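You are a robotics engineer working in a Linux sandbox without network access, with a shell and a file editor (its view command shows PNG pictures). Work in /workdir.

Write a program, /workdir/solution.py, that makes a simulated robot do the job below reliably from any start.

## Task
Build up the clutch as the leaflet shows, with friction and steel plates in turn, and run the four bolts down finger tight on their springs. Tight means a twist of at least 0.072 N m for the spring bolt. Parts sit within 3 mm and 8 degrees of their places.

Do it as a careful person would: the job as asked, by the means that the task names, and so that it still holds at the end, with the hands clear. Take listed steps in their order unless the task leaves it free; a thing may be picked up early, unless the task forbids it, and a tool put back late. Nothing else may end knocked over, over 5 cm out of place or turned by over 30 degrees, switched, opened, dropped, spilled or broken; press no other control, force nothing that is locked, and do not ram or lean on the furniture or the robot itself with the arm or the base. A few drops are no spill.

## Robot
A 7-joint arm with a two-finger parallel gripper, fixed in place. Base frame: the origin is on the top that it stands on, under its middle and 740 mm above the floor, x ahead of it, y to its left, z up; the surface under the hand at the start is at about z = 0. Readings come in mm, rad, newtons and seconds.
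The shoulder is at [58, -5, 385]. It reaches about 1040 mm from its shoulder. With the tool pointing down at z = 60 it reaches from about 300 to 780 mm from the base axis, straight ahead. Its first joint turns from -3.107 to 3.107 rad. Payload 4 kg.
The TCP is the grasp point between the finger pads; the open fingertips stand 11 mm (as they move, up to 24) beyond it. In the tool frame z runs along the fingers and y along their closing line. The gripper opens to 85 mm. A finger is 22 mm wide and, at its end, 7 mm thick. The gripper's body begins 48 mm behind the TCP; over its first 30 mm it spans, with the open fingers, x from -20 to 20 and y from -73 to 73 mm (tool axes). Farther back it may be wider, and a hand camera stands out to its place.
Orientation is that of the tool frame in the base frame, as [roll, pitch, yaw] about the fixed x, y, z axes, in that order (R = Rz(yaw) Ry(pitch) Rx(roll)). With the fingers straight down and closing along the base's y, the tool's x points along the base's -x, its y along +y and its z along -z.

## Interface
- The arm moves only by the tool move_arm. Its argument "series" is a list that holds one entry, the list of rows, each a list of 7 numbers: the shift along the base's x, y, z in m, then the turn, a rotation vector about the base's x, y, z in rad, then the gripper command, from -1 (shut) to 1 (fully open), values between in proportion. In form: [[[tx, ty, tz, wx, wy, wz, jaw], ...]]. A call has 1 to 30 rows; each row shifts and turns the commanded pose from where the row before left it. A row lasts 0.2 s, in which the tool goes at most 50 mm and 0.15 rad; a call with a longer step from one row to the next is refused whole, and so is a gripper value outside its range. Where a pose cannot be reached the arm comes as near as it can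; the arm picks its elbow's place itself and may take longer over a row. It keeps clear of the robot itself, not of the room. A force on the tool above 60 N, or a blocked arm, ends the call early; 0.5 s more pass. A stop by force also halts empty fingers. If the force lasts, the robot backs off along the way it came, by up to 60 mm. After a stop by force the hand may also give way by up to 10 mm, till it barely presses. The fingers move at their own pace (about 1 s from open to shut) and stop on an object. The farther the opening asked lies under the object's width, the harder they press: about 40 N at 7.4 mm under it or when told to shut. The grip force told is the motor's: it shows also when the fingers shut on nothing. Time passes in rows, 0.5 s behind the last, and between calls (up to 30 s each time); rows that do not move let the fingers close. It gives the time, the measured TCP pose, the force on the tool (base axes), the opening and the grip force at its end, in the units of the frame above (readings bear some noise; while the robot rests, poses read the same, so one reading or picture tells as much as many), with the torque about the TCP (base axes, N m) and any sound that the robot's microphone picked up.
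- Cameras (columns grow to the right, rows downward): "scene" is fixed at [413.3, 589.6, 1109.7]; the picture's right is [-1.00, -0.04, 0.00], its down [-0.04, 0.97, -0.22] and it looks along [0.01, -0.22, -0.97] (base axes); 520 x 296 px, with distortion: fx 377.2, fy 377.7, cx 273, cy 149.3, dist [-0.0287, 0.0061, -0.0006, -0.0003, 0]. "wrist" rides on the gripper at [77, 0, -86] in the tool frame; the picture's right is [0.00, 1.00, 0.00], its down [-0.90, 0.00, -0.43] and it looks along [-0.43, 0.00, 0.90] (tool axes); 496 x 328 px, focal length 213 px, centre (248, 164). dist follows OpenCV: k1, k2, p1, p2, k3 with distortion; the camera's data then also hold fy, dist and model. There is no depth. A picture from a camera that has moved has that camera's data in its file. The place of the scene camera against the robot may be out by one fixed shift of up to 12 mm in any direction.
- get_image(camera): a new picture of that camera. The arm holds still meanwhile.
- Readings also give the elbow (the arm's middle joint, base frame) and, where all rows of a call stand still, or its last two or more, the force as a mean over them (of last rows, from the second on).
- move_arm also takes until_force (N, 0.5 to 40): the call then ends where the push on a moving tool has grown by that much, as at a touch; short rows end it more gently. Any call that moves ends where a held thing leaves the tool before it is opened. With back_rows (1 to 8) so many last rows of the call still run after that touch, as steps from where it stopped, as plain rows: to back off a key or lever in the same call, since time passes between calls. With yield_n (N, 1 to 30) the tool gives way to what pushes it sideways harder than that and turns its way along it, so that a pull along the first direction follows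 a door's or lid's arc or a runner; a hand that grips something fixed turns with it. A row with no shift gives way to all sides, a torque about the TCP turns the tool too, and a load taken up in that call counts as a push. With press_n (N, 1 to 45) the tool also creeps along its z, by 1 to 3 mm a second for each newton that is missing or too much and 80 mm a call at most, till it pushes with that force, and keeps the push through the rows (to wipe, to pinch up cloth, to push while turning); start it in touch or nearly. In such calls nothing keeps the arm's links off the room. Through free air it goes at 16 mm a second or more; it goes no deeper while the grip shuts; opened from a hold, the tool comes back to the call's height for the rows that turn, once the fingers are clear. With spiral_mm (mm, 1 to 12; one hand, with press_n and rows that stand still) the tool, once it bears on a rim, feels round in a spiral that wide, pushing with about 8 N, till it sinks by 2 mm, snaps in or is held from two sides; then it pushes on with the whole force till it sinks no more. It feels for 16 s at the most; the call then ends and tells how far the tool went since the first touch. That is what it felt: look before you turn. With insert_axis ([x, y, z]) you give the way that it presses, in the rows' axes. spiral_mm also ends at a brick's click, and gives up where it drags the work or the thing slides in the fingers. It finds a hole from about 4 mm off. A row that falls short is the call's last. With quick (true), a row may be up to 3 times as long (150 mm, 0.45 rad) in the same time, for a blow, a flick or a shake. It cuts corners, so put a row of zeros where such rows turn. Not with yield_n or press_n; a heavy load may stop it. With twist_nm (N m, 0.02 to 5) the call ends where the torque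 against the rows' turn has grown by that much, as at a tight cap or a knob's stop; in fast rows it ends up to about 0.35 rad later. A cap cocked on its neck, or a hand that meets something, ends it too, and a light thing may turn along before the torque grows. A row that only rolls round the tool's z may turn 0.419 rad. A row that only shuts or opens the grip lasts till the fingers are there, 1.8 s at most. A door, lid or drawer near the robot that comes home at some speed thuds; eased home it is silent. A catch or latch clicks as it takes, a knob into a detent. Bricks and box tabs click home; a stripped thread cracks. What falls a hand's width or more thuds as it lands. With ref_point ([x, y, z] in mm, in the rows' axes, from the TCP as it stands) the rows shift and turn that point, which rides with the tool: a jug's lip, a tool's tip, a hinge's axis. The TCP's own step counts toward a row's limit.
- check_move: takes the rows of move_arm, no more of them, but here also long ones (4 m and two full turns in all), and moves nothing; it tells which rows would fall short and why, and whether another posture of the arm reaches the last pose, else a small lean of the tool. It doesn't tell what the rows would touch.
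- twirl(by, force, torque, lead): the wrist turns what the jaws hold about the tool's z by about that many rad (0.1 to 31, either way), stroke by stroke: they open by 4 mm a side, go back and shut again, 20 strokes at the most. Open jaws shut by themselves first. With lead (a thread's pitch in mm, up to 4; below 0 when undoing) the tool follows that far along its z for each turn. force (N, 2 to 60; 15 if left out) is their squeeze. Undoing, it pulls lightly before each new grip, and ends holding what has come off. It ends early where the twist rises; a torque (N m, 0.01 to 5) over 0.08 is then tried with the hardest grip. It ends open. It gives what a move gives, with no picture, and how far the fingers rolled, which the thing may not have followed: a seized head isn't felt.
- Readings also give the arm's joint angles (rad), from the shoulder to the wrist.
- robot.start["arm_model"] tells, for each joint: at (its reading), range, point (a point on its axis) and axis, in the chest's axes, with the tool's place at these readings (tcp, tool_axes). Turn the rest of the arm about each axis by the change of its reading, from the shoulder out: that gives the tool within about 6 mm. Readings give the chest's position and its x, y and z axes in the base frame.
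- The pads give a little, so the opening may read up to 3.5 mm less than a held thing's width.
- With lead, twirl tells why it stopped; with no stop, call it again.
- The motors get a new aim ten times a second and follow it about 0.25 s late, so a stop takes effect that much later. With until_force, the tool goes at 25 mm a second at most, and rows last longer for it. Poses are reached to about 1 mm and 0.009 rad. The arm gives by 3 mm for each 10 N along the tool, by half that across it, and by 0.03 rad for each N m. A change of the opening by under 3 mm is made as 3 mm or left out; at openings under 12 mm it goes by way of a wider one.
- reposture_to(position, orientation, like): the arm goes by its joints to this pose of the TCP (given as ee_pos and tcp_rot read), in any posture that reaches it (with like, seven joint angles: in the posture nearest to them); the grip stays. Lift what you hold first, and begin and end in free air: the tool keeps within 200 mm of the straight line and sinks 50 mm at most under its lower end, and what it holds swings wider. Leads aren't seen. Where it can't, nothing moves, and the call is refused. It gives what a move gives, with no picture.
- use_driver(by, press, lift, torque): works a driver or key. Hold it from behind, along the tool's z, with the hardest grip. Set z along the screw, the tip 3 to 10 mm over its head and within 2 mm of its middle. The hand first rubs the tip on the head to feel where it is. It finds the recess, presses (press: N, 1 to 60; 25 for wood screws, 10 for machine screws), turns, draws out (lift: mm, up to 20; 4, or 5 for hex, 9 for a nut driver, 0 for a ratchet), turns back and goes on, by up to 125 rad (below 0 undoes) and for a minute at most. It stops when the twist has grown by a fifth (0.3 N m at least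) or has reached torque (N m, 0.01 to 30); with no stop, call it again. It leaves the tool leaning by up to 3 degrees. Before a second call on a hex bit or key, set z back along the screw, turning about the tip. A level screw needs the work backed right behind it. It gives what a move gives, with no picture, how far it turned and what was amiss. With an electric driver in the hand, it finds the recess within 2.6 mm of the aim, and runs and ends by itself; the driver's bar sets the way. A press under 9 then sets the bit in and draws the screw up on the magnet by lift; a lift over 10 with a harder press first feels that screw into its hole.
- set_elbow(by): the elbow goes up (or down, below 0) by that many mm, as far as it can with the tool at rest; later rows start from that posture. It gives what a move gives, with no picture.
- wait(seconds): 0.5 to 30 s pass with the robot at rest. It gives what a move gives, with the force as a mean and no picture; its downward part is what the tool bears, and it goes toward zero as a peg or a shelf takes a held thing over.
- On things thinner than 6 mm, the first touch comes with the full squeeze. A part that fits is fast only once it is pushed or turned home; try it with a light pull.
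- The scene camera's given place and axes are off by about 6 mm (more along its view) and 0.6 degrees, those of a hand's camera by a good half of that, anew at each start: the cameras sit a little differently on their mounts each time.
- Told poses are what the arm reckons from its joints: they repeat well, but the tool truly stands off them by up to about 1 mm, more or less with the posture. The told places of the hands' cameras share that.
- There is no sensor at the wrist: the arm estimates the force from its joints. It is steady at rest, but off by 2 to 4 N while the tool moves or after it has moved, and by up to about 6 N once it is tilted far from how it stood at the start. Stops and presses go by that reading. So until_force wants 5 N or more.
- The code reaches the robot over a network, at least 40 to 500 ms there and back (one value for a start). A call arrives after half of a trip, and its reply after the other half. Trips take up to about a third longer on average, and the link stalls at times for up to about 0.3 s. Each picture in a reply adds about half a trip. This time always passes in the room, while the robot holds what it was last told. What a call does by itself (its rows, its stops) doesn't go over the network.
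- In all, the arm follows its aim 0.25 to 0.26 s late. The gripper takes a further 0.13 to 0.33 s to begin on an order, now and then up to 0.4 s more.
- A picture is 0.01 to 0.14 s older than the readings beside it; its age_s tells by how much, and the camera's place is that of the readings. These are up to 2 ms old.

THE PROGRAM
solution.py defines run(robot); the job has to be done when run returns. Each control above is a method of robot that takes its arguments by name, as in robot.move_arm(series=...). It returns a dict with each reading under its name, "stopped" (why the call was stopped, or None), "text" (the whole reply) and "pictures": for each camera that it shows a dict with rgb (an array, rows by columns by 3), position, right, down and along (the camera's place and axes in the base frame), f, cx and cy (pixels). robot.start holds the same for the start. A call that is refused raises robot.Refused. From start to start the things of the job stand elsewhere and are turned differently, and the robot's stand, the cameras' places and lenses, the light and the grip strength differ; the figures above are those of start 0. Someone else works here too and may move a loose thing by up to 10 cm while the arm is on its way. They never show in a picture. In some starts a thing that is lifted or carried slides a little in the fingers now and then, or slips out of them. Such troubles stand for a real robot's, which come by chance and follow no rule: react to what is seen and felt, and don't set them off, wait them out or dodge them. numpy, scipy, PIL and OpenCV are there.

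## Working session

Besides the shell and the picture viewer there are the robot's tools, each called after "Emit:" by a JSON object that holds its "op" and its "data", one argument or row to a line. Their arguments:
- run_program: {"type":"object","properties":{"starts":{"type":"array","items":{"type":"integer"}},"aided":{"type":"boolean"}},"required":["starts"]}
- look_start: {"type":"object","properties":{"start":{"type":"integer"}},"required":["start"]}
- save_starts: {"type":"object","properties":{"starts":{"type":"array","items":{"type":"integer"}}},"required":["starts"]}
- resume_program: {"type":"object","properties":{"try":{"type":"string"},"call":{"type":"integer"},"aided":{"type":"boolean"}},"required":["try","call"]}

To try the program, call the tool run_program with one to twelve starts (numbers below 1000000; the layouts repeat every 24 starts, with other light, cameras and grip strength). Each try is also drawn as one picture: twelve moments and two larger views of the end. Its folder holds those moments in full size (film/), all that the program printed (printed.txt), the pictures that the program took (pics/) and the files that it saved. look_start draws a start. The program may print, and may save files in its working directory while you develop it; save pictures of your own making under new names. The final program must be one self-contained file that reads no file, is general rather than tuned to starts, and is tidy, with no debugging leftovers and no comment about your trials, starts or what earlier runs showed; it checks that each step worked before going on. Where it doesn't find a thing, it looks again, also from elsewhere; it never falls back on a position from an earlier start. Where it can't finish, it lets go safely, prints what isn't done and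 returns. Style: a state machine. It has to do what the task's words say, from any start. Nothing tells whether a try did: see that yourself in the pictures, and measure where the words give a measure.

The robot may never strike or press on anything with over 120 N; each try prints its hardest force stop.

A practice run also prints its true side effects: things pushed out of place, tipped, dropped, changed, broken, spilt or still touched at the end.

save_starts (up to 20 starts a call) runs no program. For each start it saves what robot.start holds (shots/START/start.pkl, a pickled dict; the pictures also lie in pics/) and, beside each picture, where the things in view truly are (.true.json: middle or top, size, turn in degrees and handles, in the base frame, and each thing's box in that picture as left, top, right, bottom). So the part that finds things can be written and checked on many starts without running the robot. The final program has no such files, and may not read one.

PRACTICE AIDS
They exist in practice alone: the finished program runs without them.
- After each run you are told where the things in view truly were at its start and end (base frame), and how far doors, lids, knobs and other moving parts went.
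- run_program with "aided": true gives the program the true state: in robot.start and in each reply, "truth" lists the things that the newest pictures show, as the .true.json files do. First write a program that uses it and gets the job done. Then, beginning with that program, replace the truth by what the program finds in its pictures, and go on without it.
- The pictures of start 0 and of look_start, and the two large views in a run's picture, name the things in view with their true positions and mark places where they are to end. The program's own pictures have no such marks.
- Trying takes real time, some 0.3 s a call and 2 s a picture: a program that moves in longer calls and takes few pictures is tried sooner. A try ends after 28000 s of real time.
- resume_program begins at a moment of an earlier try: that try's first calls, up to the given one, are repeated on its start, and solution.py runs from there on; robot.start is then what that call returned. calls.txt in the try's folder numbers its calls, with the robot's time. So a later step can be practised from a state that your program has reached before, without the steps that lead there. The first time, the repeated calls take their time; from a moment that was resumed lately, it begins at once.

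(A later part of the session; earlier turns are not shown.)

```bash
cd /workdir && cat src/c_vision.py src/d_shapes.py
```

```text
# ---------------------------------------------------------------------------------------------
# Pictures and the fitting of outlines
# ---------------------------------------------------------------------------------------------

NO_SHIFT = Pose(np.zeros(3))
CAMERA_ON_TOOL = Pose(vec(77, 0, -86), np.array([[0, -0.902, -0.432], [1, 0, 0], [0, -0.432, 0.902]]))


def ramp(values, low, high):
    return np.clip((values - low) / (high - low), 0, 1).astype(np.float32)


def sample(image, uv):
    """Bilinear samples of an image; zero outside it."""
    flat = np.clip(uv.reshape(-1, 2), -1e4, 1e4).astype(np.float32)
    count = len(flat)
    flat = np.vstack([flat, np.zeros((512 - count % 512, 2), np.float32)]).reshape(-1, 512, 2)
    values = cv2.remap(image, flat, None, cv2.INTER_LINEAR)
    return values.reshape(-1, *image.shape[2:])[:count].reshape(uv.shape[:-1] + image.shape[2:])


class Picture:
    """A picture with its camera. Those of the hand camera know the tool's pose and opening."""

    def __init__(self, data, mount=NO_SHIFT, tool=None, opening=None, mat=None):
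        self.rgb = np.asarray(data["rgb"], np.float32)
        u, _, vt = np.linalg.svd(np.stack([data["right"], data["down"], data["along"]], 1))
        self.told = Pose(vec(*data["position"]), u @ vt)
        self.camera = self.told @ mount
        self.focal = vec(data["f"], data.get("fy", data["f"]))
        self.centre = vec(data["cx"], data["cy"])
        self.dist = vec(*data["dist"]) if data.get("dist") is not None else np.zeros(5)
        self.tool, self.opening = tool, opening
        self.smooth = cv2.GaussianBlur(self.rgb, (0, 0), 0.6)
        self.free = np.ones(self.rgb.shape[:2], np.float32)
        self.free[:2], self.free[-2:], self.free[:, :2], self.free[:, -2:] = 0, 0, 0, 0
        if tool is not None:
            self.mask_hand()
        self.set_mat(vec(100, 100, 100) if mat is None else mat)

    def set_mat(self, mat):
        """Colours are judged as log ratios to the colour of the bench mat."""
        tone = np.log((self.smooth + 6) / (mat + 6)).astype(np.float32)
        self.red = tone[..., 0] - tone[..., 1]
        self.yellow = tone[..., 1] - tone[..., 2]
        self.warm = tone[..., 0] - tone[..., 2]
        self.bright = tone[..., 1]

    def mask_hand(self):
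        fingers, links = finger_points(self.opening), hand_balls(self.opening)[:-len(BODY_BALLS)]
        links = (links[:, None, :3] + 10 * np.vstack([np.eye(3), -np.eye(3)])).reshape(-1, 3)
        hand = np.zeros(self.free.shape, np.uint8)
        for points, side in itertools.product((fingers, links), (-1, 1)):
            self.fill(hand, self.tool(points[side * points[:, 1] >= 0]))
        self.fill(hand, self.tool(list(itertools.product((-20, 20), (-40, 40), (-48, -60)))))
        self.free[cv2.dilate(hand, np.ones((3, 3))) > 0] = 0

    def fill(self, mask, points, value=1):
        """Paints the convex hull of some points into a mask."""
        uv = self.project(points)
        uv = np.round(16 * uv[np.abs(uv).max(1) < 5e3]).astype(np.int32)
        if len(uv) > 2:
            cv2.fillConvexPoly(mask, cv2.convexHull(uv), value, shift=4)

    def cover(self, solids, grow=0):
        """The pixels that the solids take up."""
        mask = np.zeros(self.free.shape, np.uint8)
        for solid in solids:
            for piece in solid.pieces():
                self.fill(mask, piece)
        return cv2.dilate(mask, np.ones((2 * grow + 1, 2 * grow + 1))) > 0

    def project(self, points):
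        q = self.camera.local(points)
        xy = q[..., :2] / np.maximum(q[..., 2:], 1e-3)
        if self.dist.any():
            k1, k2, p1, p2, k3 = self.dist
            x, y = xy[..., 0], xy[..., 1]
            r2 = np.minimum(x * x + y * y, 2.5)
            gain = 1 + r2 * (k1 + r2 * (k2 + r2 * k3))
            xy = np.stack([x * gain + 2 * p1 * x * y + p2 * (r2 + 2 * x * x),
                           y * gain + p1 * (r2 + 2 * y * y) + 2 * p2 * x * y], -1)
        return self.centre + self.focal * xy

    def rays(self, uv):
        """The directions in which pixels of an undistorted picture look."""
        xy = (uv - self.centre) / self.focal
        return unit(np.concatenate([xy, np.ones_like(xy[..., :1])], -1)) @ self.camera.R.T

    def at(self, image, points):
        return sample(image, self.project(points))

    def sees(self, points, solids=()):
        """Which points are in the picture and hidden by neither the hand nor the solids."""
        points = np.asarray(points, float)
        seen = self.at(self.free, points) > 0.99
        if solids:
            steps = np.r_[1.5:30:2.0, 30:130:5.0][:, None]
            way = points[..., None, :] + steps * unit(self.camera.p - points)[..., None, :]
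            seen &= clearance(solids, way, table=False) > -0.3
        return seen

    def find_edges(self, points, tangents, reach):
        """For points of an outline: picture normals, the offsets of the nearest edges, validity."""
        uv = self.project(points)
        along = unit(self.project(points + 0.1 * tangents) - uv)
        normal = np.stack([-along[:, 1], along[:, 0]], 1)
        offsets = np.arange(-reach - 0.5, reach + 0.51, 0.25)
        profile = sample(self.smooth, uv[:, None] + offsets[:, None] * normal[:, None])
        slope = np.linalg.norm(profile[:, 4:] - profile[:, :-4], axis=-1)
        offsets = offsets[2:-2]
        best = (slope * np.exp(-0.5 * (offsets / reach) ** 2)).argmax(1)
        peak = slope[np.arange(len(best)), best]
        near = np.abs(offsets - offsets[best][:, None]) <= 1
        weight = np.maximum(slope - 0.6 * peak[:, None], 0) * near
        offset = (weight * offsets).sum(1) / (weight.sum(1) + 1e-9)
        return normal, offset, (best > 0) & (best < len(offsets) - 1) & (peak > 6)

    def edge_strength(self, points, tangents):
        """How plainly an edge runs through each point along its tangent, from 0 to 1."""
        uv = self.project(points)
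        along = 0.7 * unit(self.project(points + 0.1 * tangents) - uv)
        across = np.stack([-along[..., 1], along[..., 0]], -1)
        slopes = [np.linalg.norm(sample(self.smooth, uv + d) - sample(self.smooth, uv - d), axis=-1)
                  for d in (across, along)]
        slope = np.maximum(slopes[0] - slopes[1], 0)
        return slope / (slope + 15) * (sample(self.free, uv) > 0.99)


class Grid:
    """A level square of cells onto which pictures are laid."""

    def __init__(self, centre, half, cell, height):
        self.cell = cell
        ticks = np.arange(-int(half / cell), int(half / cell) + 1) * cell
        x, y = np.meshgrid(centre[0] + ticks, centre[1] + ticks)
        self.points = np.stack([x, y, np.full_like(x, height)], -1)

    def mosaic(self, pictures, feature):
        """A feature of the pictures on the grid, nearer cameras counting more, and where seen."""
        total, weight = 0.0, 0.0
        for picture in pictures:
            uv = picture.project(self.points)
            span = np.linalg.norm(self.points - picture.camera.p, axis=-1)
            share = (sample(picture.free, uv) > 0.99) * (300 / span) ** 10
            total, weight = total + share * sample(feature(picture), uv), weight + share
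        return (total / (weight + 1e-12)).astype(np.float32), weight > 0

    def matches(self, image, template, radius, yaws, count, apart):
        """The best places of a template as (score, level pose).

        The template maps x and y to a list of (region, weight); the score is the weighted sum of
        the image's means over the regions.
        """
        ticks = np.arange(-int(radius / self.cell), int(radius / self.cell) + 1) * self.cell
        x, y = np.meshgrid(ticks, ticks)
        best, turn = np.full(image.shape, -9.0), np.zeros(image.shape)
        for yaw in yaws:
            c, s = np.cos(yaw), np.sin(yaw)
            kernel = sum(weight * region / region.sum()
                         for region, weight in template(c * x + s * y, c * y - s * x))
            score = cv2.filter2D(image, -1, kernel.astype(np.float32),
                                 borderType=cv2.BORDER_CONSTANT)
            turn[score > best] = yaw
            best = np.maximum(best, score)
        found = []
        for _ in range(count):
            k = np.unravel_index(best.argmax(), best.shape)
            found.append((float(best[k]), level(*self.points[k], turn[k])))
            best[flat_distance(self.points, self.points[k]) < apart] = -9
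        return found


@dataclass
class Outline:
    """Edge points of a shape. Where the wall under an edge faces the camera, its foot counts."""
    points: np.ndarray
    tangents: np.ndarray
    walls: np.ndarray                        # outward normals times the wall's height

    def __add__(self, other):
        return Outline(np.vstack([self.points, other.points]),
                       np.vstack([self.tangents, other.tangents]),
                       np.vstack([self.walls, other.walls]))

    def moved(self, pose):
        return Outline(pose(self.points), self.tangents @ pose.R.T, self.walls @ pose.R.T)

    def repeated(self, count):
        copies = [self.moved(level(0, 0, 0, 2 * PI * k / count)) for k in range(count)]
        return sum(copies[1:], copies[0])

    def seen_from(self, pose, eye):
        """The points and tangents in the base frame, and how far each can be trusted."""
        sight = unit(pose.local(eye) - self.points)
        facing = (self.walls * sight).sum(1)
        points = self.points - np.outer((facing > 0) * np.linalg.norm(self.walls, axis=1), UP)
        return pose(points), self.tangents @ pose.R.T, np.where(facing > 0.3, 0.4, 1.0)


def arc(radius, z, count, start=0.0, end=2 * PI, wall=0.0, centre=(0, 0)):
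    """Edge points on a circle; wall is the height under it, below zero for a bore."""
    angles = start + (end - start) * (np.arange(count) + 0.5) / count
    return Outline(radius * heading(angles) + [*centre, z], heading(angles + PI / 2),
                   wall * heading(angles))


def stroke(start, end, count, wall=0.0):
    """Edge points on a level line whose wall is on its right."""
    start, end = vec(*start), vec(*end)
    along = np.tile(unit(end - start), (count, 1))
    points = start + np.outer((np.arange(count) + 0.5) / count, end - start)
    return Outline(points, along, wall * np.cross(along, UP))


def rectangle(half_x, half_y, z, count, wall=0.0):
    sides = (stroke((half_x, -half_y, z), (half_x, half_y, z), count, wall)
             + stroke((half_x, half_y, z), (-half_x, half_y, z), count, wall))
    return sides.repeated(2)


def scan_outline(pictures, outline, poses, hiders=lambda pose: ()):
    """How well the pictures' edges bear out an outline at each of some poses near each other."""
    scores = np.zeros(len(poses))
    for picture in pictures:
        points, tangents, trust = outline.seen_from(poses[0], picture.camera.p)
        seen = picture.sees(points, hiders(poses[0]))
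        points, tangents = poses[0].local(points[seen]), tangents[seen] @ poses[0].R
        p, R = np.array([pose.p for pose in poses]), np.array([pose.R.T for pose in poses])
        scores += picture.edge_strength(points @ R + p[:, None], tangents @ R) @ trust[seen]
    return scores / (len(pictures) * len(outline.points))


def slide_outline(pictures, outline, pose, span, step, hiders=lambda pose: ()):
    """The level shift of a pose, by span at most, at which an outline fits the pictures best."""
    ticks = np.arange(-int(span / step), int(span / step) + 1) * step
    poses = [pose] + [pose.shifted((x, y, 0)) for x in ticks for y in ticks]
    return poses[scan_outline(pictures, outline, poses, hiders).argmax()]


def freedoms(spread, axes=np.eye(3)):
    """Columns for how far a pose may be off: three shifts and three turns along some axes."""
    return linalg.block_diag(axes, axes) * spread


def fit_outline(pictures, outline, pose, free, reaches, hiders=lambda pose: (), mount=None):
    """Moves an outline onto the edges in the pictures; returns its pose and the share that fits.

    With a mount, the hand camera's error is fitted too, and returned as a third value.
    """
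    share, drift = 0.0, np.zeros(6)
    if mount is not None:
        spread = vec(5, 5, 8, 0.012, 0.012, 0.012)
        free = linalg.block_diag(free, freedoms(spread))
        drift = np.r_[drift, mount.offset_from(NO_SHIFT) / spread]
    for reach in reaches:
        rows, misses, weights, looked = [], [], [], 0
        for picture in pictures:
            points, tangents, trust = outline.seen_from(pose, picture.camera.p)
            seen = picture.sees(points, hiders(pose))
            if seen.sum() < 3:
                continue
            looked += seen.sum()
            normal, offset, valid = picture.find_edges(points[seen], tangents[seen], reach)
            points, normal = points[seen][valid], normal[valid] * picture.focal
            q = picture.camera.local(points)
            pull = np.c_[normal, -(normal * q[:, :2]).sum(1) / q[:, 2]] / q[:, 2:]
            push = pull @ picture.camera.R.T
            columns = [push, np.cross(points - pose.p, push)]
            rows.append(np.hstack(columns + ([] if mount is None else [-pull, -np.cross(q, pull)])))
            misses.append(offset[valid])
            weights.append(trust[seen][valid])
        if not looked:
            break
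        rows, misses, weights = np.vstack(rows) @ free, np.concatenate(misses), np.concatenate(weights)
        step = np.zeros(len(drift))
        for scale in (0.6 * reach, 0.4 * reach, 0.25 * reach, 0.25 * reach):
            w = weights / (1 + ((misses - rows @ step) / scale) ** 2) ** 2
            step = np.linalg.solve((rows.T * w) @ rows + np.eye(len(drift)),
                                   (rows.T * w) @ misses - drift)
        pose, drift = pose.nudged(free @ step), drift + step
        share = float((np.abs(misses - rows @ step) < 0.7).sum() / looked)
        if mount is not None:
            mount = mount @ NO_SHIFT.nudged((free @ step)[6:])
            for picture in pictures:
                picture.camera = picture.told @ mount
    return (pose, share) if mount is None else (pose, share, mount)


class Patch:
    """The piece of a picture round a small part, with how much each pixel is of its colour."""
    FINE = 4

    def __init__(self, picture, place, size, colour, hiders=(), alike=()):
        """Pixels behind the hiders or on solids that are alike in colour do not count."""
        self.picture = picture
        depth = max(picture.camera.local(place)[2], 50.0)
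        half = int(size * picture.focal[0] / depth * 1.25) + 3
        self.corner = np.round(picture.project(place)) - half
        uv = np.stack(np.meshgrid(*[np.arange(2 * half + 1)] * 2), -1) + self.corner
        self.share = sample(colour(picture), uv)
        self.weight = sample(picture.free * ~picture.cover(alike, 1), uv)
        if hiders:
            span = np.linalg.norm(place - picture.camera.p) - 10
            seen = picture.sees(picture.camera.p + span * picture.rays(uv[::3, ::3]), hiders)
            self.weight *= cv2.resize(seen.astype(np.float32), self.share.shape)

    def draw(self, pieces, pose):
        fine = np.zeros(np.multiply(self.share.shape, self.FINE), np.uint8)
        for piece in pieces:
            uv = (self.picture.project(pose(piece)) - self.corner + 0.5) * self.FINE - 0.5
            uv -= 0.6 * unit(uv - uv.mean(0))           # filling takes in the border's pixels
            hull = cv2.convexHull(np.round(16 * np.clip(uv, -2e3, 2e3)).astype(np.int32))
            cv2.fillConvexPoly(fine, hull, 255, shift=4)
        image = cv2.resize(fine, self.share.shape, interpolation=cv2.INTER_AREA)
        return cv2.GaussianBlur(image.astype(np.float32) / 255, (0, 0), 0.7)

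    def misses(self, pieces, pose):
        return ((self.share - self.draw(pieces, pose)) * self.weight).ravel()

    def overlap(self, pieces, pose):
        """How well the shape and the colour cover each other, from 0 to 1."""
        drawn = self.draw(pieces, pose)
        near = self.weight * (cv2.dilate(drawn, np.ones((13, 13))) > 0.3)
        both, either = np.minimum(drawn, self.share) * near, np.maximum(drawn, self.share) * near
        return float(1.05 * both.sum() / (either.sum() + 0.05 * drawn.sum() + 1e-6))


def fit_silhouette(patches, pieces, pose, free, rounds=8):
    """Moves a shape onto its colour in the patches; returns its pose and the mean overlap."""
    sizes = np.linalg.norm(free * vec(1, 1, 1, 10, 10, 10)[:, None], axis=0)
    free, nudges = free[:, sizes > 0.05], 0.5 / sizes[sizes > 0.05]
    drift = np.zeros(len(nudges))

    def misses(at):
        return np.concatenate([patch.misses(pieces, at) for patch in patches])

    for _ in range(rounds):
        rows = np.stack([(misses(pose.nudged(-size * way)) - misses(pose.nudged(size * way))) / (2 * size)
                         for way, size in zip(free.T, nudges)], 1)
        step = np.linalg.solve(rows.T @ rows + np.eye(len(drift)), rows.T @ misses(pose) - drift)
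        pose, drift = pose.nudged(free @ step), drift + step
        if np.abs(step / nudges).max() < 0.05:
            break
    return pose, float(np.mean([patch.overlap(pieces, pose) for patch in patches]))


# ---------------------------------------------------------------------------------------------
# The fixed things: basket, leaflet, spring block and plate rests
# ---------------------------------------------------------------------------------------------

BASE_HALF, BASE_TOP = (78.0, 72.0), 7.0
FLANGE_TOP, HUB_TOP, RIM_TOP, POST_TOP = 41.8, 57.7, 67.0, 85.9
POSTS = [vec(x * 19.85, y * 19.85, POST_TOP) for x, y in ((1, 1), (-1, -1), (-1, 1), (1, -1))]
POST_HOLES = arc(3.06, POST_TOP, 16, centre=POSTS[0][:2]).repeated(4)
BASE_OUTLINE = rectangle(*BASE_HALF, BASE_TOP, 24, wall=BASE_TOP)
RIM_OUTLINE = (arc(58.9, RIM_TOP, 5, 0.2, PI / 4 - 0.2)
               + arc(61.5, RIM_TOP, 5, 0.2, PI / 4 - 0.2)).repeated(8)
BASKET_OUTLINE = (POST_HOLES + BASE_OUTLINE + RIM_OUTLINE + arc(37.9, HUB_TOP, 40)
                  + arc(6.7, 52.3, 16))


def basket_hiders(pose):
    return [Tube(pose, 74, 9, 20), Tube(pose, 61, 0, RIM_TOP - 1, 59),
            Tube(pose, 41, 0, HUB_TOP - 1, 38.5)] + [
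        Tube(pose @ level(*post[:2]), 5.5, 0, POST_TOP - 1) for post in POSTS]


def basket_template(x, y):
    inside = (np.abs(x) < BASE_HALF[0]) & (np.abs(y) < BASE_HALF[1])
    around = (np.abs(x) < BASE_HALF[0] + 15) & (np.abs(y) < BASE_HALF[1] + 15)
    r = np.hypot(x, y)
    return [(inside & (r > 77), 1.0), (around & ~inside, -1.5), (r < 50, -1.0)]


def redness(picture):
    return ramp(picture.red, 0.7, 0.95)


def spot_baskets(picture):
    """Rough poses of what may be the basket on its red base, the likeliest first."""
    grid = Grid((100, 0), 800, 4.0, BASE_TOP)
    red, _ = grid.mosaic([picture], redness)
    found = grid.matches(red, basket_template, 130, np.radians(np.arange(0, 180, 6)), 6, 120)
    ranked = []
    for score, pose in found:
        around = pose(125 * heading(np.linspace(0, 2 * PI, 60)))
        on_mat = (picture.at(picture.warm, around) < -0.05).mean()
        if score > 0.08 and 250 < flat_distance(pose.p, SHOULDER) < 700:
            ranked.append((score * (0.2 + on_mat), level(*pose.p[:2], 0, pose.yaw)))
    return [pose for _, pose in sorted(ranked, key=lambda item: -item[0])]


def locate_basket(picture, near):
    """The basket's pose in a picture from above, or None."""
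    grid = Grid(near, 220, 2.0, BASE_TOP)
    red, _ = grid.mosaic([picture], redness)
    score, rough = grid.matches(red, basket_template, 130, np.radians(np.arange(0, 180, 3)), 1, 1)[0]
    fits = [fit_outline([picture], BASE_OUTLINE, level(*rough.p[:2], 0, rough.yaw + turn),
                        freedoms((10, 10, 8, 0, 0, 0.1)), (4, 3, 2, 1.5), basket_hiders)
            for turn in (0, PI / 2)]
    pose, share = max(fits, key=lambda fit: fit[1])
    if score < 0.15 or share < 0.45:
        return None
    pose, share = fit_outline([picture], BASKET_OUTLINE, pose, freedoms((5, 5, 8, 0.02, 0.02, 0.03)),
                              (2, 1.5), basket_hiders)
    return level(*pose.p[:2], 0, pose.yaw) if share > 0.52 else None


def calibrate(pictures, basket, mount):
    """The basket's pose, the share of its edges that fit, and the error of the camera's mount."""
    marks = BASKET_OUTLINE.points[::8]
    sightings = []
    for picture in pictures:
        picture.camera = picture.told @ mount
        pose = slide_outline([picture], BASKET_OUTLINE, basket, 24, 1.5, basket_hiders)
        pose, share = fit_outline([picture], BASKET_OUTLINE, pose, freedoms((9, 9, 9, 0.02, 0.02, 0.03)),
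                                  (3, 2, 2, 1.5), basket_hiders)
        if share > 0.5:
            sightings.append((picture, picture.camera.local(pose(marks))))
    if len(sightings) < 3:
        return basket, 0.0, mount

    def unpack(x):
        return level(x[0], x[1], 0, x[2]), Pose(x[3:6], rot(x[6:]))

    def misses(x):
        pose, error = unpack(x)
        return np.concatenate([x[3:6] / 5, x[6:] / 0.01] + [
            ((picture.told @ error).local(pose(marks)) - seen).ravel() * 0.2
            for picture, seen in sightings])

    first = np.r_[basket.p[:2], basket.yaw, mount.p, rotvec_of(mount.R)]
    basket, mount = unpack(optimize.least_squares(misses, first, loss="soft_l1", x_scale="jac").x)
    for picture in pictures:
        picture.camera = picture.told @ mount
    return fit_outline(pictures, BASKET_OUTLINE, basket, freedoms((9, 9, 0, 0, 0, 0.05)), (2, 1.5, 1.5),
                       basket_hiders, mount)


def mat_colour(picture, basket):
    """The colour of the bench mat: the middle of the bluer half of what lies round the basket."""
    points = Grid(basket.p, 260, 6.0, 0).points.reshape(-1, 3)
    colours = picture.at(picture.smooth, points[picture.sees(points)])
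    blue = np.log((colours[:, 2] + 6) / (colours[:, 0] + 6))
    return np.median(colours[blue > np.median(blue)], axis=0)


LEAFLET_HALF, LEAFLET_LONG, LEAFLET_LEAN = 210.0, 305.0, np.radians(30)
LEAFLET_SLOPE = Pose(np.zeros(3), rot(vec(PI / 2 + LEAFLET_LEAN, 0, 0)))


def leaflet_solid(pose, margin=0.0):
    """The leaflet whose foot is along the pose's x and which leans back toward its -y."""
    return Box(pose @ LEAFLET_SLOPE @ level(0, LEAFLET_LONG / 2, 60 - margin),
               (LEAFLET_HALF + margin, LEAFLET_LONG / 2 + margin / 4, 60))


def face_leaflet(pictures, basket):
    """The basket's pose turned so that the leaflet is on its -y side, or None if unclear."""
    x, y = np.meshgrid(np.linspace(-130, 130, 30), np.linspace(15, 130, 15))
    sheet = (level(0, -158) @ LEAFLET_SLOPE)(np.stack([x, y, 0 * x], -1).reshape(-1, 3))
    scores = []
    for quarter in range(4):
        points = basket.turned(quarter * PI / 2)(sheet)
        shares = []
        for picture in pictures:
            seen = points[picture.sees(points)]
            paper = ((picture.at(picture.bright, seen) > 0.35) & (picture.at(picture.warm, seen) > 0.25)
                     & (picture.at(picture.warm, seen) < 0.85))
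            shares.append(paper.sum() / max(len(seen), 150))
        scores.append(np.mean(shares))
    best = int(np.argmax(scores))
    return basket.turned(best * PI / 2) if scores[best] > 0.15 else None


def locate_leaflet(pictures, basket):
    """The pose of the middle of the leaflet's foot, or None."""
    sheet = rectangle(LEAFLET_HALF, LEAFLET_LONG / 2, 0, 30).moved(
        LEAFLET_SLOPE @ level(0, LEAFLET_LONG / 2))
    poses = [basket @ level(x, y, 2) for x in np.arange(-150, 151, 3) for y in range(-180, -139, 3)]
    poses.sort(key=lambda pose: flat_distance(pose.p, basket((0, -158, 0))))
    pose, share = fit_outline(pictures, sheet, poses[scan_outline(pictures, sheet, poses).argmax()],
                              freedoms((9, 9, 3, 0.03, 0.01, 0.08)), (5, 4, 3, 2, 1.5))
    return pose if share > 0.55 else None


BLOCK_HALF, BLOCK_TOP = (108.0, 40.0), 20.0
WIDE_HOLE = vec(92, 23, BLOCK_TOP)
BLOCK_HOLES = sum((arc(3.5, BLOCK_TOP, 10, centre=(x, 23)) for x in (-92, -46, 0, 46)),
                  arc(5, BLOCK_TOP, 14, centre=WIDE_HOLE[:2]))
BLOCK_OUTLINE = rectangle(*BLOCK_HALF, BLOCK_TOP, 20) + BLOCK_HOLES


def locate_block(pictures, near, half, hiders):
    """The pose of the wooden block that holds the springs, or None."""
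    def template(x, y):
        beyond = np.maximum(np.abs(x) - BLOCK_HALF[0], np.abs(y) - BLOCK_HALF[1])
        return [(beyond < 0, 1.0), ((beyond > 4) & (beyond < 20), -1.0)]

    grid = Grid(near, half, 3.0, BLOCK_TOP)
    wood, _ = grid.mosaic(pictures, brownish)
    score, rough = grid.matches(wood, template, 145, np.radians(np.arange(0, 180, 3)), 1, 1)[0]
    fits = []
    for pose in (level(*rough.p[:2], 0, rough.yaw + turn) for turn in (0, PI)):
        pose = slide_outline(pictures, BLOCK_OUTLINE, pose, 8, 2, lambda _: hiders)
        fits.append(fit_outline(pictures, BLOCK_OUTLINE, pose, freedoms((6, 6, 0, 0, 0, 0.06)), (4, 3, 2, 1.5),
                                lambda _: hiders))
    pose, share = max(fits, key=lambda fit: scan_outline(pictures, BLOCK_HOLES, [fit[0]])[0])
    return pose if score > 0.4 and share > 0.4 else None
```

```bash
cd /workdir && cat src/e_parts.py src/f_bench.py
```

```text
# ---------------------------------------------------------------------------------------------
# The loose parts: their shapes and colours, and how they are found in pictures
# ---------------------------------------------------------------------------------------------

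def greyish(picture):
    return ramp(picture.warm, 0.12, 0.24) * ramp(picture.warm, 0.62, 0.48)


def brownish(picture):
    return ramp(picture.warm, 0.4, 0.6) * ramp(picture.red, 0.85, 0.7)


def bluish(picture):
    return ramp(picture.warm, -0.1, -0.32)


def with_glare(picture, share):
    """Adds to a colour's share the small washed-out spots that border on it."""
    count, spots, stats, _ = cv2.connectedComponentsWithStats(np.uint8(picture.smooth[..., 0] > 235))
    rim = cv2.dilate(share, np.ones((5, 5))) > 0.5
    own = (np.bincount(spots[rim], minlength=count) > 0.1 * stats[:, 4]) & (stats[:, 4] < 1200)
    return np.maximum(share, own[spots] & (spots > 0))


def brassy(picture):
    share = np.maximum(ramp(picture.yellow - 1.3 * picture.red, 0.06, 0.26),
                       ramp(picture.yellow, 0.6, 0.75) * ramp(picture.red, 0.5, 0.42))
    share *= ramp(picture.yellow, 0.15, 0.35)
    shine = ramp(picture.bright, 0.5, 0.8) * ramp(picture.yellow, 0.2, 0.3)
    return with_glare(picture, np.maximum(share, shine * (cv2.dilate(share, np.ones((3, 3))) > 0.5)))


def coppery(picture):
    return with_glare(picture, ramp(picture.yellow - 0.2 * picture.red, 0.14, 0.34) * ramp(picture.red, 0.2, 0.42)
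                      * ramp(picture.yellow - 1.3 * picture.red, 0.25, 0.1))


def grey_or_red(picture):
    return np.maximum(greyish(picture), ramp(picture.red - picture.yellow, 0.03, 0.12))


def off_mat(picture):
    return np.maximum(ramp(np.abs(picture.warm), 0.12, 0.26), ramp(picture.red, 0.1, 0.2))


@dataclass(eq=False)
class Kind:
    """A kind of part. All are turned about their own z; drums are (radius, low, high[, bore])."""
    name: str
    count: int
    drums: list
    colour: callable
    rests: tuple = (0,)                      # the tilts, in degrees, at which it lies still
    circles: Outline = None                  # edges that are the same at any turn about z
    marks: Outline = None                    # edges that show the turn
    repeats: int = 1                         # how often they repeat round z

    @property
    def radius(self):
        return max(drum[0] for drum in self.drums)

    @property
    def middle(self):
        return UP * (self.drums[0][1] + self.drums[-1][2]) / 2

    @property
    def outline(self):
        return self.circles if self.marks is None else self.circles + self.marks

    def pieces(self, sunk=False):
        """Convex pieces for its patch of colour, which is a little smaller than the part.

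        The foot of a part that is sunk in a hole is left out.
        """
        ends = self.drums[0][1] + 1.0, self.drums[-1][2] - 0.5
        return [Tube(NO_SHIFT, radius - 0.6, *np.clip((low, high), *ends)).pieces()[0]
                for radius, low, high in (self.drums[1:] if sunk else self.drums)]

    def points(self):
        return np.vstack([piece for solid in self.solids(NO_SHIFT) for piece in solid.pieces()])

    def resting(self, place, R, floor):
        """Its pose with its origin over a place when it rests on a level floor."""
        return Pose(vec(*place[:2], floor - (self.points() @ R[2]).min()), R)

    def solids(self, pose):
        return [Tube(pose, *drum) for drum in self.drums]

    def own_hiders(self, pose):
        return [Tube(pose, 16, 7, 17)] if self is PRESSURE else []


def tab(inner, outer, half, z):
    return (stroke((inner, -half, z), (outer, -half, z), 3) + stroke((outer, half, z), (inner, half, z), 3)
            + stroke((outer, -half, z), (outer, half, z), 4))


FRICTION = Kind("friction plate", 4, [(55.8, 0, 3, 45), (61.7, 0, 3, 55)], brownish,
                circles=arc(45.9, 3, 64), repeats=8,
                marks=(tab(56.5, 62.2, 6.1, 2.3) + arc(55.85, 3, 6, 0.14, PI / 4 - 0.14)).repeated(8))
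STEEL = Kind("steel plate", 3, [(55.5, 0, 2, 42)], greyish,
             circles=arc(55.5, 2, 72, wall=2), repeats=12,
             marks=(arc(44.6, 2, 3, -0.09, 0.09, -2) + arc(42, 2, 3, 0.15, PI / 6 - 0.15, -2)
                    + stroke((42.4, 5, 2), (43.8, 5, 2), 1)
                    + stroke((42.4, -5, 2), (43.8, -5, 2), 1)).repeated(12))
PRESSURE = Kind("pressure plate", 1, [(55, 0, 6.3), (16.6, 6.3, 18.3)], greyish,
                circles=arc(55, 6.3, 72, wall=6.3) + arc(16.6, 18.3, 24) + arc(13.3, 18.3, 24),
                marks=arc(6.1, 5.5, 16, centre=POSTS[0][:2]).repeated(4), repeats=4)
BEARING = Kind("release bearing", 1, [(13, 0, 8)], grey_or_red,
               circles=arc(13, 8, 32, wall=8) + arc(10.64, 8, 32) + arc(7.23, 8, 24) + arc(4.9, 8, 16))
PIN = Kind("lifter pin", 1, [(4.2, 0, 14.5), (7.5, 14.5, 23)], coppery, rests=(0, 77, 90, 180))
SPRING = Kind("spring", 4, [(8.5, 0, 27)], bluish, rests=(0, 90))
BOLT = Kind("bolt", 4, [(2.8, -13, 0), (9.5, 0, 1.2), (6.6, 1.2, 10)], brassy, rests=(0, 61, 110, 180))
PLATES = (FRICTION, STEEL, PRESSURE)
KINDS = PLATES + (BEARING, SPRING, BOLT, PIN)


@dataclass(eq=False)
class Part:
    kind: Kind
    pose: Pose
    measured: bool = False                   # False while only its middle is roughly known
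    failures: int = 0

    @property
    def middle(self):
        return self.pose(self.kind.middle)

    def solids(self):
        if self.measured or self.kind in PLATES:
            return self.kind.solids(self.pose)
        return [Tube(Pose(self.middle), 13, -13, 13)]


def spot_plates(kind, pictures, centre, half):
    """Scores and middles of what looks like plates of a kind."""
    def template(x, y):
        r = np.hypot(x, y)
        if kind is PRESSURE:
            return [(r < 52, 1.0), ((r > 60) & (r < 72), -1.0)]
        return [((r > 46) & (r < 54), 1.0), ((r > 25) & (r < 39), -0.7), ((r > 62) & (r < 72), -0.5)]

    found = []
    for height in (3, 14):
        grid = Grid(centre, half, 2.5, height + kind.middle[2])
        found += grid.matches(grid.mosaic(pictures, kind.colour)[0], template, 75, [0], 8, 30)
    return [(score, pose.p) for score, pose in found]


def spot_small(kind, pictures, hiders, heights):
    """Scores and middles of lone patches of a kind's colour that the pictures agree on."""
    shares = [cv2.GaussianBlur(kind.colour(picture) * picture.free, (0, 0), 1.0) for picture in pictures]
    circle = heading(np.arange(12) * PI / 6)[:, :2]

    def scores(picture, share, places):
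        size = picture.focal[0] * (kind.radius + 1) / np.maximum(picture.camera.local(places)[:, 2], 50)
        inner, outer = (sample(share, picture.project(places)[:, None] + k * size[:, None, None] * circle)
                        for k in (0.55, 2.1))
        return inner.mean(1) - 0.5 * (outer.mean(1) + outer.max(1))

    places = []
    for picture, share in zip(pictures, shares):
        rays = picture.rays(np.argwhere(share > 0.3)[:, ::-1])
        rays = rays[rays[:, 2] < -0.35]
        on_table = picture.camera.p + rays * ((15 - picture.camera.p[2]) / rays[:, 2:])
        score = scores(picture, share, on_table)
        for k in strongest(score, on_table, 20, 30, least=0.12):
            places += [picture.camera.p + rays[k] * (z - picture.camera.p[2]) / rays[k, 2] for z in heights]
    if not places:
        return []
    places, total, weight = np.array(places), 0.0, 0.15
    for picture, share in zip(pictures, shares):
        trust = picture.sees(places, hiders) * np.minimum(
            1, (350 / np.linalg.norm(places - picture.camera.p, axis=1)) ** 3)
        total, weight = total + trust * scores(picture, share, places), weight + trust
    return list(zip(total / weight - 0.001 * places[:, 2], places))


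def strongest(scores, places, apart, count, least):
    """The indices of the best scores whose places lie apart."""
    scores, found = np.array(scores, float), []
    while len(found) < count and len(scores) and scores.max() > least:
        found.append(int(scores.argmax()))
        scores[flat_distance(places, places[found[-1]]) < apart] = -9
    return found


def fit_edges(kind, pictures, middle, hiders):
    """The pose of a flat part near a place and the share of its edges that fit."""
    lean, fits = 0.12 * (kind is not BEARING), []
    for rise in (0, -5, 5):
        pose = Pose(middle - kind.middle + rise * UP)
        pose = slide_outline(pictures, kind.circles, pose, 9, 1.5, lambda _: hiders)
        pose, _ = fit_outline(pictures, kind.circles, pose, freedoms((6, 6, 6, lean, lean, 0)),
                              (7, 5, 4, 3, 2) if lean else (2,), lambda _: hiders)
        if kind.marks is not None:
            poses = [pose.turned(turn) for turn in np.arange(0, 2 * PI / kind.repeats, 0.015)]
            pose = poses[scan_outline(pictures, kind.marks, poses, lambda _: hiders).argmax()]
        fits.append(fit_outline(pictures, kind.outline, pose, freedoms((4, 4, 4, lean, lean, lean / 2)),
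                                (2.5, 2, 1.5, 1.5), lambda at: hiders + kind.own_hiders(at)))
    return max(fits, key=lambda fit: fit[1])


def fit_small(kind, pictures, middle, hiders, alike, floors):
    """The pose of a small part near a place and how well its silhouette fits.

    It is set down on one of the floors, given by their heights, if it is near enough to one.
    """
    patches = [Patch(picture, middle, 19, kind.colour, hiders, alike) for picture in pictures]
    fits = []
    for tilt in np.radians(kind.rests):
        lying, sunk = 0.1 < tilt < 3, kind is BOLT and tilt == 0
        pieces = kind.pieces(sunk)
        centre = UP * (3 if sunk else 1) if kind is BOLT else kind.middle
        turns = [rot_z(yaw) @ rot_y(tilt) for yaw in np.arange(0, 2 * PI if lying else 0.1, PI / 9)]
        poses = sorted((Pose(middle - R @ centre, R) for R in turns),
                       key=lambda pose: -sum(patch.overlap(pieces, pose) for patch in patches))
        for pose in poses[:1] + [other for other in poses if other.axis @ poses[0].axis < 0.4][:1]:
            pose, quality = fit_silhouette(patches, pieces, pose, freedoms((6, 6, 6, 0, 0, 0.6 * lying)))
            lowest = pose.p[2] if sunk else pose(kind.points())[:, 2].min()
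            gap = min((floor - lowest for floor in floors if floor > 15 or not sunk), key=abs)
            if abs(gap) < 3:
                pose, quality = fit_silhouette(patches, pieces, pose.shifted(gap * UP),
                                               freedoms((4, 4, 0, 0, 0, 0.3 * lying)))
            fits.append((pose, quality - 0.08 * (abs(gap) >= 3)))
    return max(fits, key=lambda fit: fit[1])


def refit(kind, pictures, pose, free, hiders, alike, sunk=False):
    """A part's pose trimmed to some pictures, and how well it fits."""
    if kind.circles is None:
        patches = [Patch(picture, pose(kind.middle), 19, kind.colour, hiders, alike) for picture in pictures]
        return fit_silhouette(patches, kind.pieces(sunk), pose, free)
    return fit_outline(pictures, kind.outline, pose, free, (5, 4, 3, 2, 1.5),
                       lambda at: hiders + kind.own_hiders(at))


# ---------------------------------------------------------------------------------------------
# What is known of the bench
# ---------------------------------------------------------------------------------------------

STATION_HALF = 490.0                         # from the basket to the next work place, either way


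def basket_solids(pose):
    corners = [Tube(pose @ level(66 * x, 60 * y), 6.5, 0, 12.5) for x in (-1, 1) for y in (-1, 1)]
    return ([Box(pose, (*BASE_HALF, BASE_TOP + 1)), Tube(pose, 69, 0, 19), Tube(pose, 61.5, 0, FLANGE_TOP),
             Tube(pose, 61.5, 0, RIM_TOP, 58.9), Tube(pose, 44, 0, HUB_TOP)] + corners
            + [Tube(pose @ level(*post[:2]), 5.5, 0, POST_TOP) for post in POSTS])


class Bench:
    """The fixed things and the parts. In the basket's frame the leaflet stands toward -y."""

    def __init__(self, headroom):
        self.basket = self.leaflet = self.block = None
        self.loose, self.fitted = [], []
        self.headroom = headroom             # the hand stays above this until the bench is known
        self.overview = []                   # pictures that show the whole station
        self.empty = []                      # (kind, place) where a close look found no such part

    def block_solid(self):
        return Box(self.block, (*BLOCK_HALF, BLOCK_TOP))

    def fixtures(self):
        found = basket_solids(self.basket)
        found.append(leaflet_solid(self.basket @ level(0, -150), 90) if self.leaflet is None
                     else leaflet_solid(self.leaflet))
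        if self.block is not None:
            found.append(self.block_solid())
            found += [Tube(self.block @ level(x, -23), 6, 0, 27) for x in (-92, -46, 0, 46)]
        return found

    def surroundings(self):
        """Room that is kept clear: behind the leaflet, and over the neighbouring work places."""
        zones = [Box(self.basket @ level(0, -845), (3000, 500, 3000))]
        for side in (-1, 1):
            zones += [Box(self.basket @ level(side * (start + 500), front - 500), (500, 500, height))
                      for start, front, height in ((STATION_HALF, 500, 25), (STATION_HALF, -30, 105),
                                                   (STATION_HALF + 120, -130, 290))]
        return zones

    def things(self, but=None):
        return self.fixtures() + [solid for part in self.loose + self.fitted if part is not but
                                  for solid in part.solids()]

    def obstacles(self, but=None):
        """All that the arm must not touch."""
        return STAND + self.surroundings() + self.things(but)

    def airspace(self):
        """The obstacles for free travel, with a layer over the bench for what is not known."""
        layer = Tube(level(*SHOULDER[:2]), 3000, 0, self.headroom, 200 if self.headroom > 150 else -1e3)
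        return [layer] + (STAND if self.basket is None else self.obstacles())

    def hiders(self, place, but=None):
        """The solids near a place that may hide it, shrunk a little so as not to hide too much."""
        return [Shrunk(solid, 0.7) for solid in self.things(but) if solid.distance(place) < 130]

    def alike(self, part):
        """The solids whose colour may be taken for that of a part."""
        if part.kind is not PIN:
            return []
        return [self.block_solid()] + [
            solid for other in self.loose if other.kind in (FRICTION, BOLT) and other.measured
            for solid in other.solids()]

    def parts(self, kind):
        return [part for part in self.loose if part.kind is kind]

    def missing(self, kind):
        return kind.count - sum(part.kind is kind for part in self.loose + self.fitted)

    def candidates(self, kind, pictures):
        """Parts that the pictures suggest and that are not yet known, the likeliest first."""
        hiders = [Tube(self.basket, 61, 0, 40), Tube(self.basket, 61, 0, RIM_TOP, 59),
                  leaflet_solid(self.leaflet)]
        if kind in PLATES:
            found = spot_plates(kind, pictures, self.basket.p, STATION_HALF + 130)
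        else:
            found = spot_small(kind, pictures, hiders, (4, 10, 18, 24, 33, 50, 70))
        if kind is BEARING:
            found.append((0.9, self.block((92, -23, 24))))
        apart = 40 if kind in PLATES else 14
        rivals = [part.middle for part in self.loose + self.fitted if part.kind is kind
                  or (part.kind in PLATES[:2]) == (kind in PLATES[:2]) and part.kind is not PRESSURE
                  and kind is not PRESSURE]
        rivals += [place for other, place in self.empty if other is kind]
        found = [(score - 0.3 * (abs(self.basket.local(place)[0]) > STATION_HALF), place)
                 for score, place in found
                 if clearance(STAND + hiders, place[None], table=False) > 0
                 and all(flat_distance(place, other) > apart for other in rivals)]
        ranked = []
        for k in strongest([f[0] for f in found], np.array([f[1] for f in found]), apart, kind.count + 3, 0.2):
            score, place = found[k]
            part = Part(kind, Pose(place - kind.middle))
            if kind.circles is not None:
                near = sorted((picture for picture in pictures if picture.sees(place, hiders)),
                              key=lambda picture: np.linalg.norm(picture.camera.p - place))[:3]
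                pose, share = fit_edges(kind, near, place, hiders) if near else (None, 0.0)
                if share < 0.45:
                    continue
                score *= share
                part.pose = pose if kind in PLATES else part.pose
            ranked.append((score, part))
        return [part for _, part in sorted(ranked, key=lambda item: -item[0])]

    def take_stock(self, pictures, kinds=KINDS):
        for kind in kinds:
            if self.missing(kind):
                self.loose += self.candidates(kind, pictures)[:self.missing(kind)]

    def measure(self, part, pictures):
        """Fits a part to close pictures of its place; tells whether it is there."""
        kind, place = part.kind, part.middle
        hiders = self.hiders(place, part)
        if kind in PLATES:
            found = [(score, at) for score, at in spot_plates(kind, pictures, place, 120) if score > 0.2]
        else:
            found = spot_small(kind, pictures, hiders, np.arange(2, max(45, place[2] + 25), 3))
        found = [(score - flat_distance(at, place) / 150, at) for score, at in found
                 if flat_distance(at, place) < 25]
        if found:
            place = max(found, key=lambda item: item[0])[1]
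        if kind.circles is None:
            floors = [0] + [top for solid, top in ((self.fixtures()[0], BASE_TOP + 1),
                                                   (self.block_solid(), BLOCK_TOP))
                            if solid.distance(place * [1, 1, 0]) < 8]
            pose, quality = fit_small(kind, pictures, place, hiders, self.alike(part), floors + [99])
        else:
            pose, quality = fit_edges(kind, pictures, place, hiders)
        if quality > 0.55:
            part.pose, part.measured = pose, True
        return quality > 0.55

    def clutter(self, pictures, place):
        """The low things near a place, such as rails, that are not among the known solids."""
        grid = Grid(place, 110, 1.5, 10)
        known = [solid for solid in self.things() if solid.distance(place) < 220]
        free, marked = False, False
        for picture in pictures:
            seen = picture.at(picture.free * ~picture.cover(known, 2), grid.points) > 0.99
            other = picture.at(off_mat(picture), grid.points) > 0.5
            free, marked = free | seen & ~other, marked | seen & other
        marked = ndimage.binary_opening(marked & ~free, np.ones((2, 2)))
        return Clutter(grid.points[0, 0], grid.cell, marked, 12.5)

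    def free_spots(self, radius, near, but=None):
        """Places on the bare mat with room all round and in easy reach, the best first."""
        grid = Grid(self.basket.p, STATION_HALF, 5.0, 0)
        other, seen = grid.mosaic(self.overview, off_mat)
        room = grid.cell * ndimage.distance_transform_edt(np.pad(seen & (other < 0.5), 1))[1:-1, 1:-1]
        places, room = grid.points[::2, ::2].reshape(-1, 3), room[::2, ::2].ravel()
        for part in self.loose:
            if part is not but:
                room = np.minimum(room, flat_distance(places, part.middle) - part.kind.radius - 5)
        tall = clearance(STAND + [leaflet_solid(self.leaflet), Tube(self.basket, 62, 0, 90)],
                         places[:, None] + 60 * UP, table=False)
        cost = (np.maximum(0, np.abs(flat_distance(places, SHOULDER) - 460) - 60) / 100
                + flat_distance(places, near) / 400 + np.maximum(0, 170 - tall) / 60
                + np.maximum(0, radius + 30 - room) / 40)
        return places[strongest(np.where(room > radius, -cost, -9), places, 70, 4, -8)]
```

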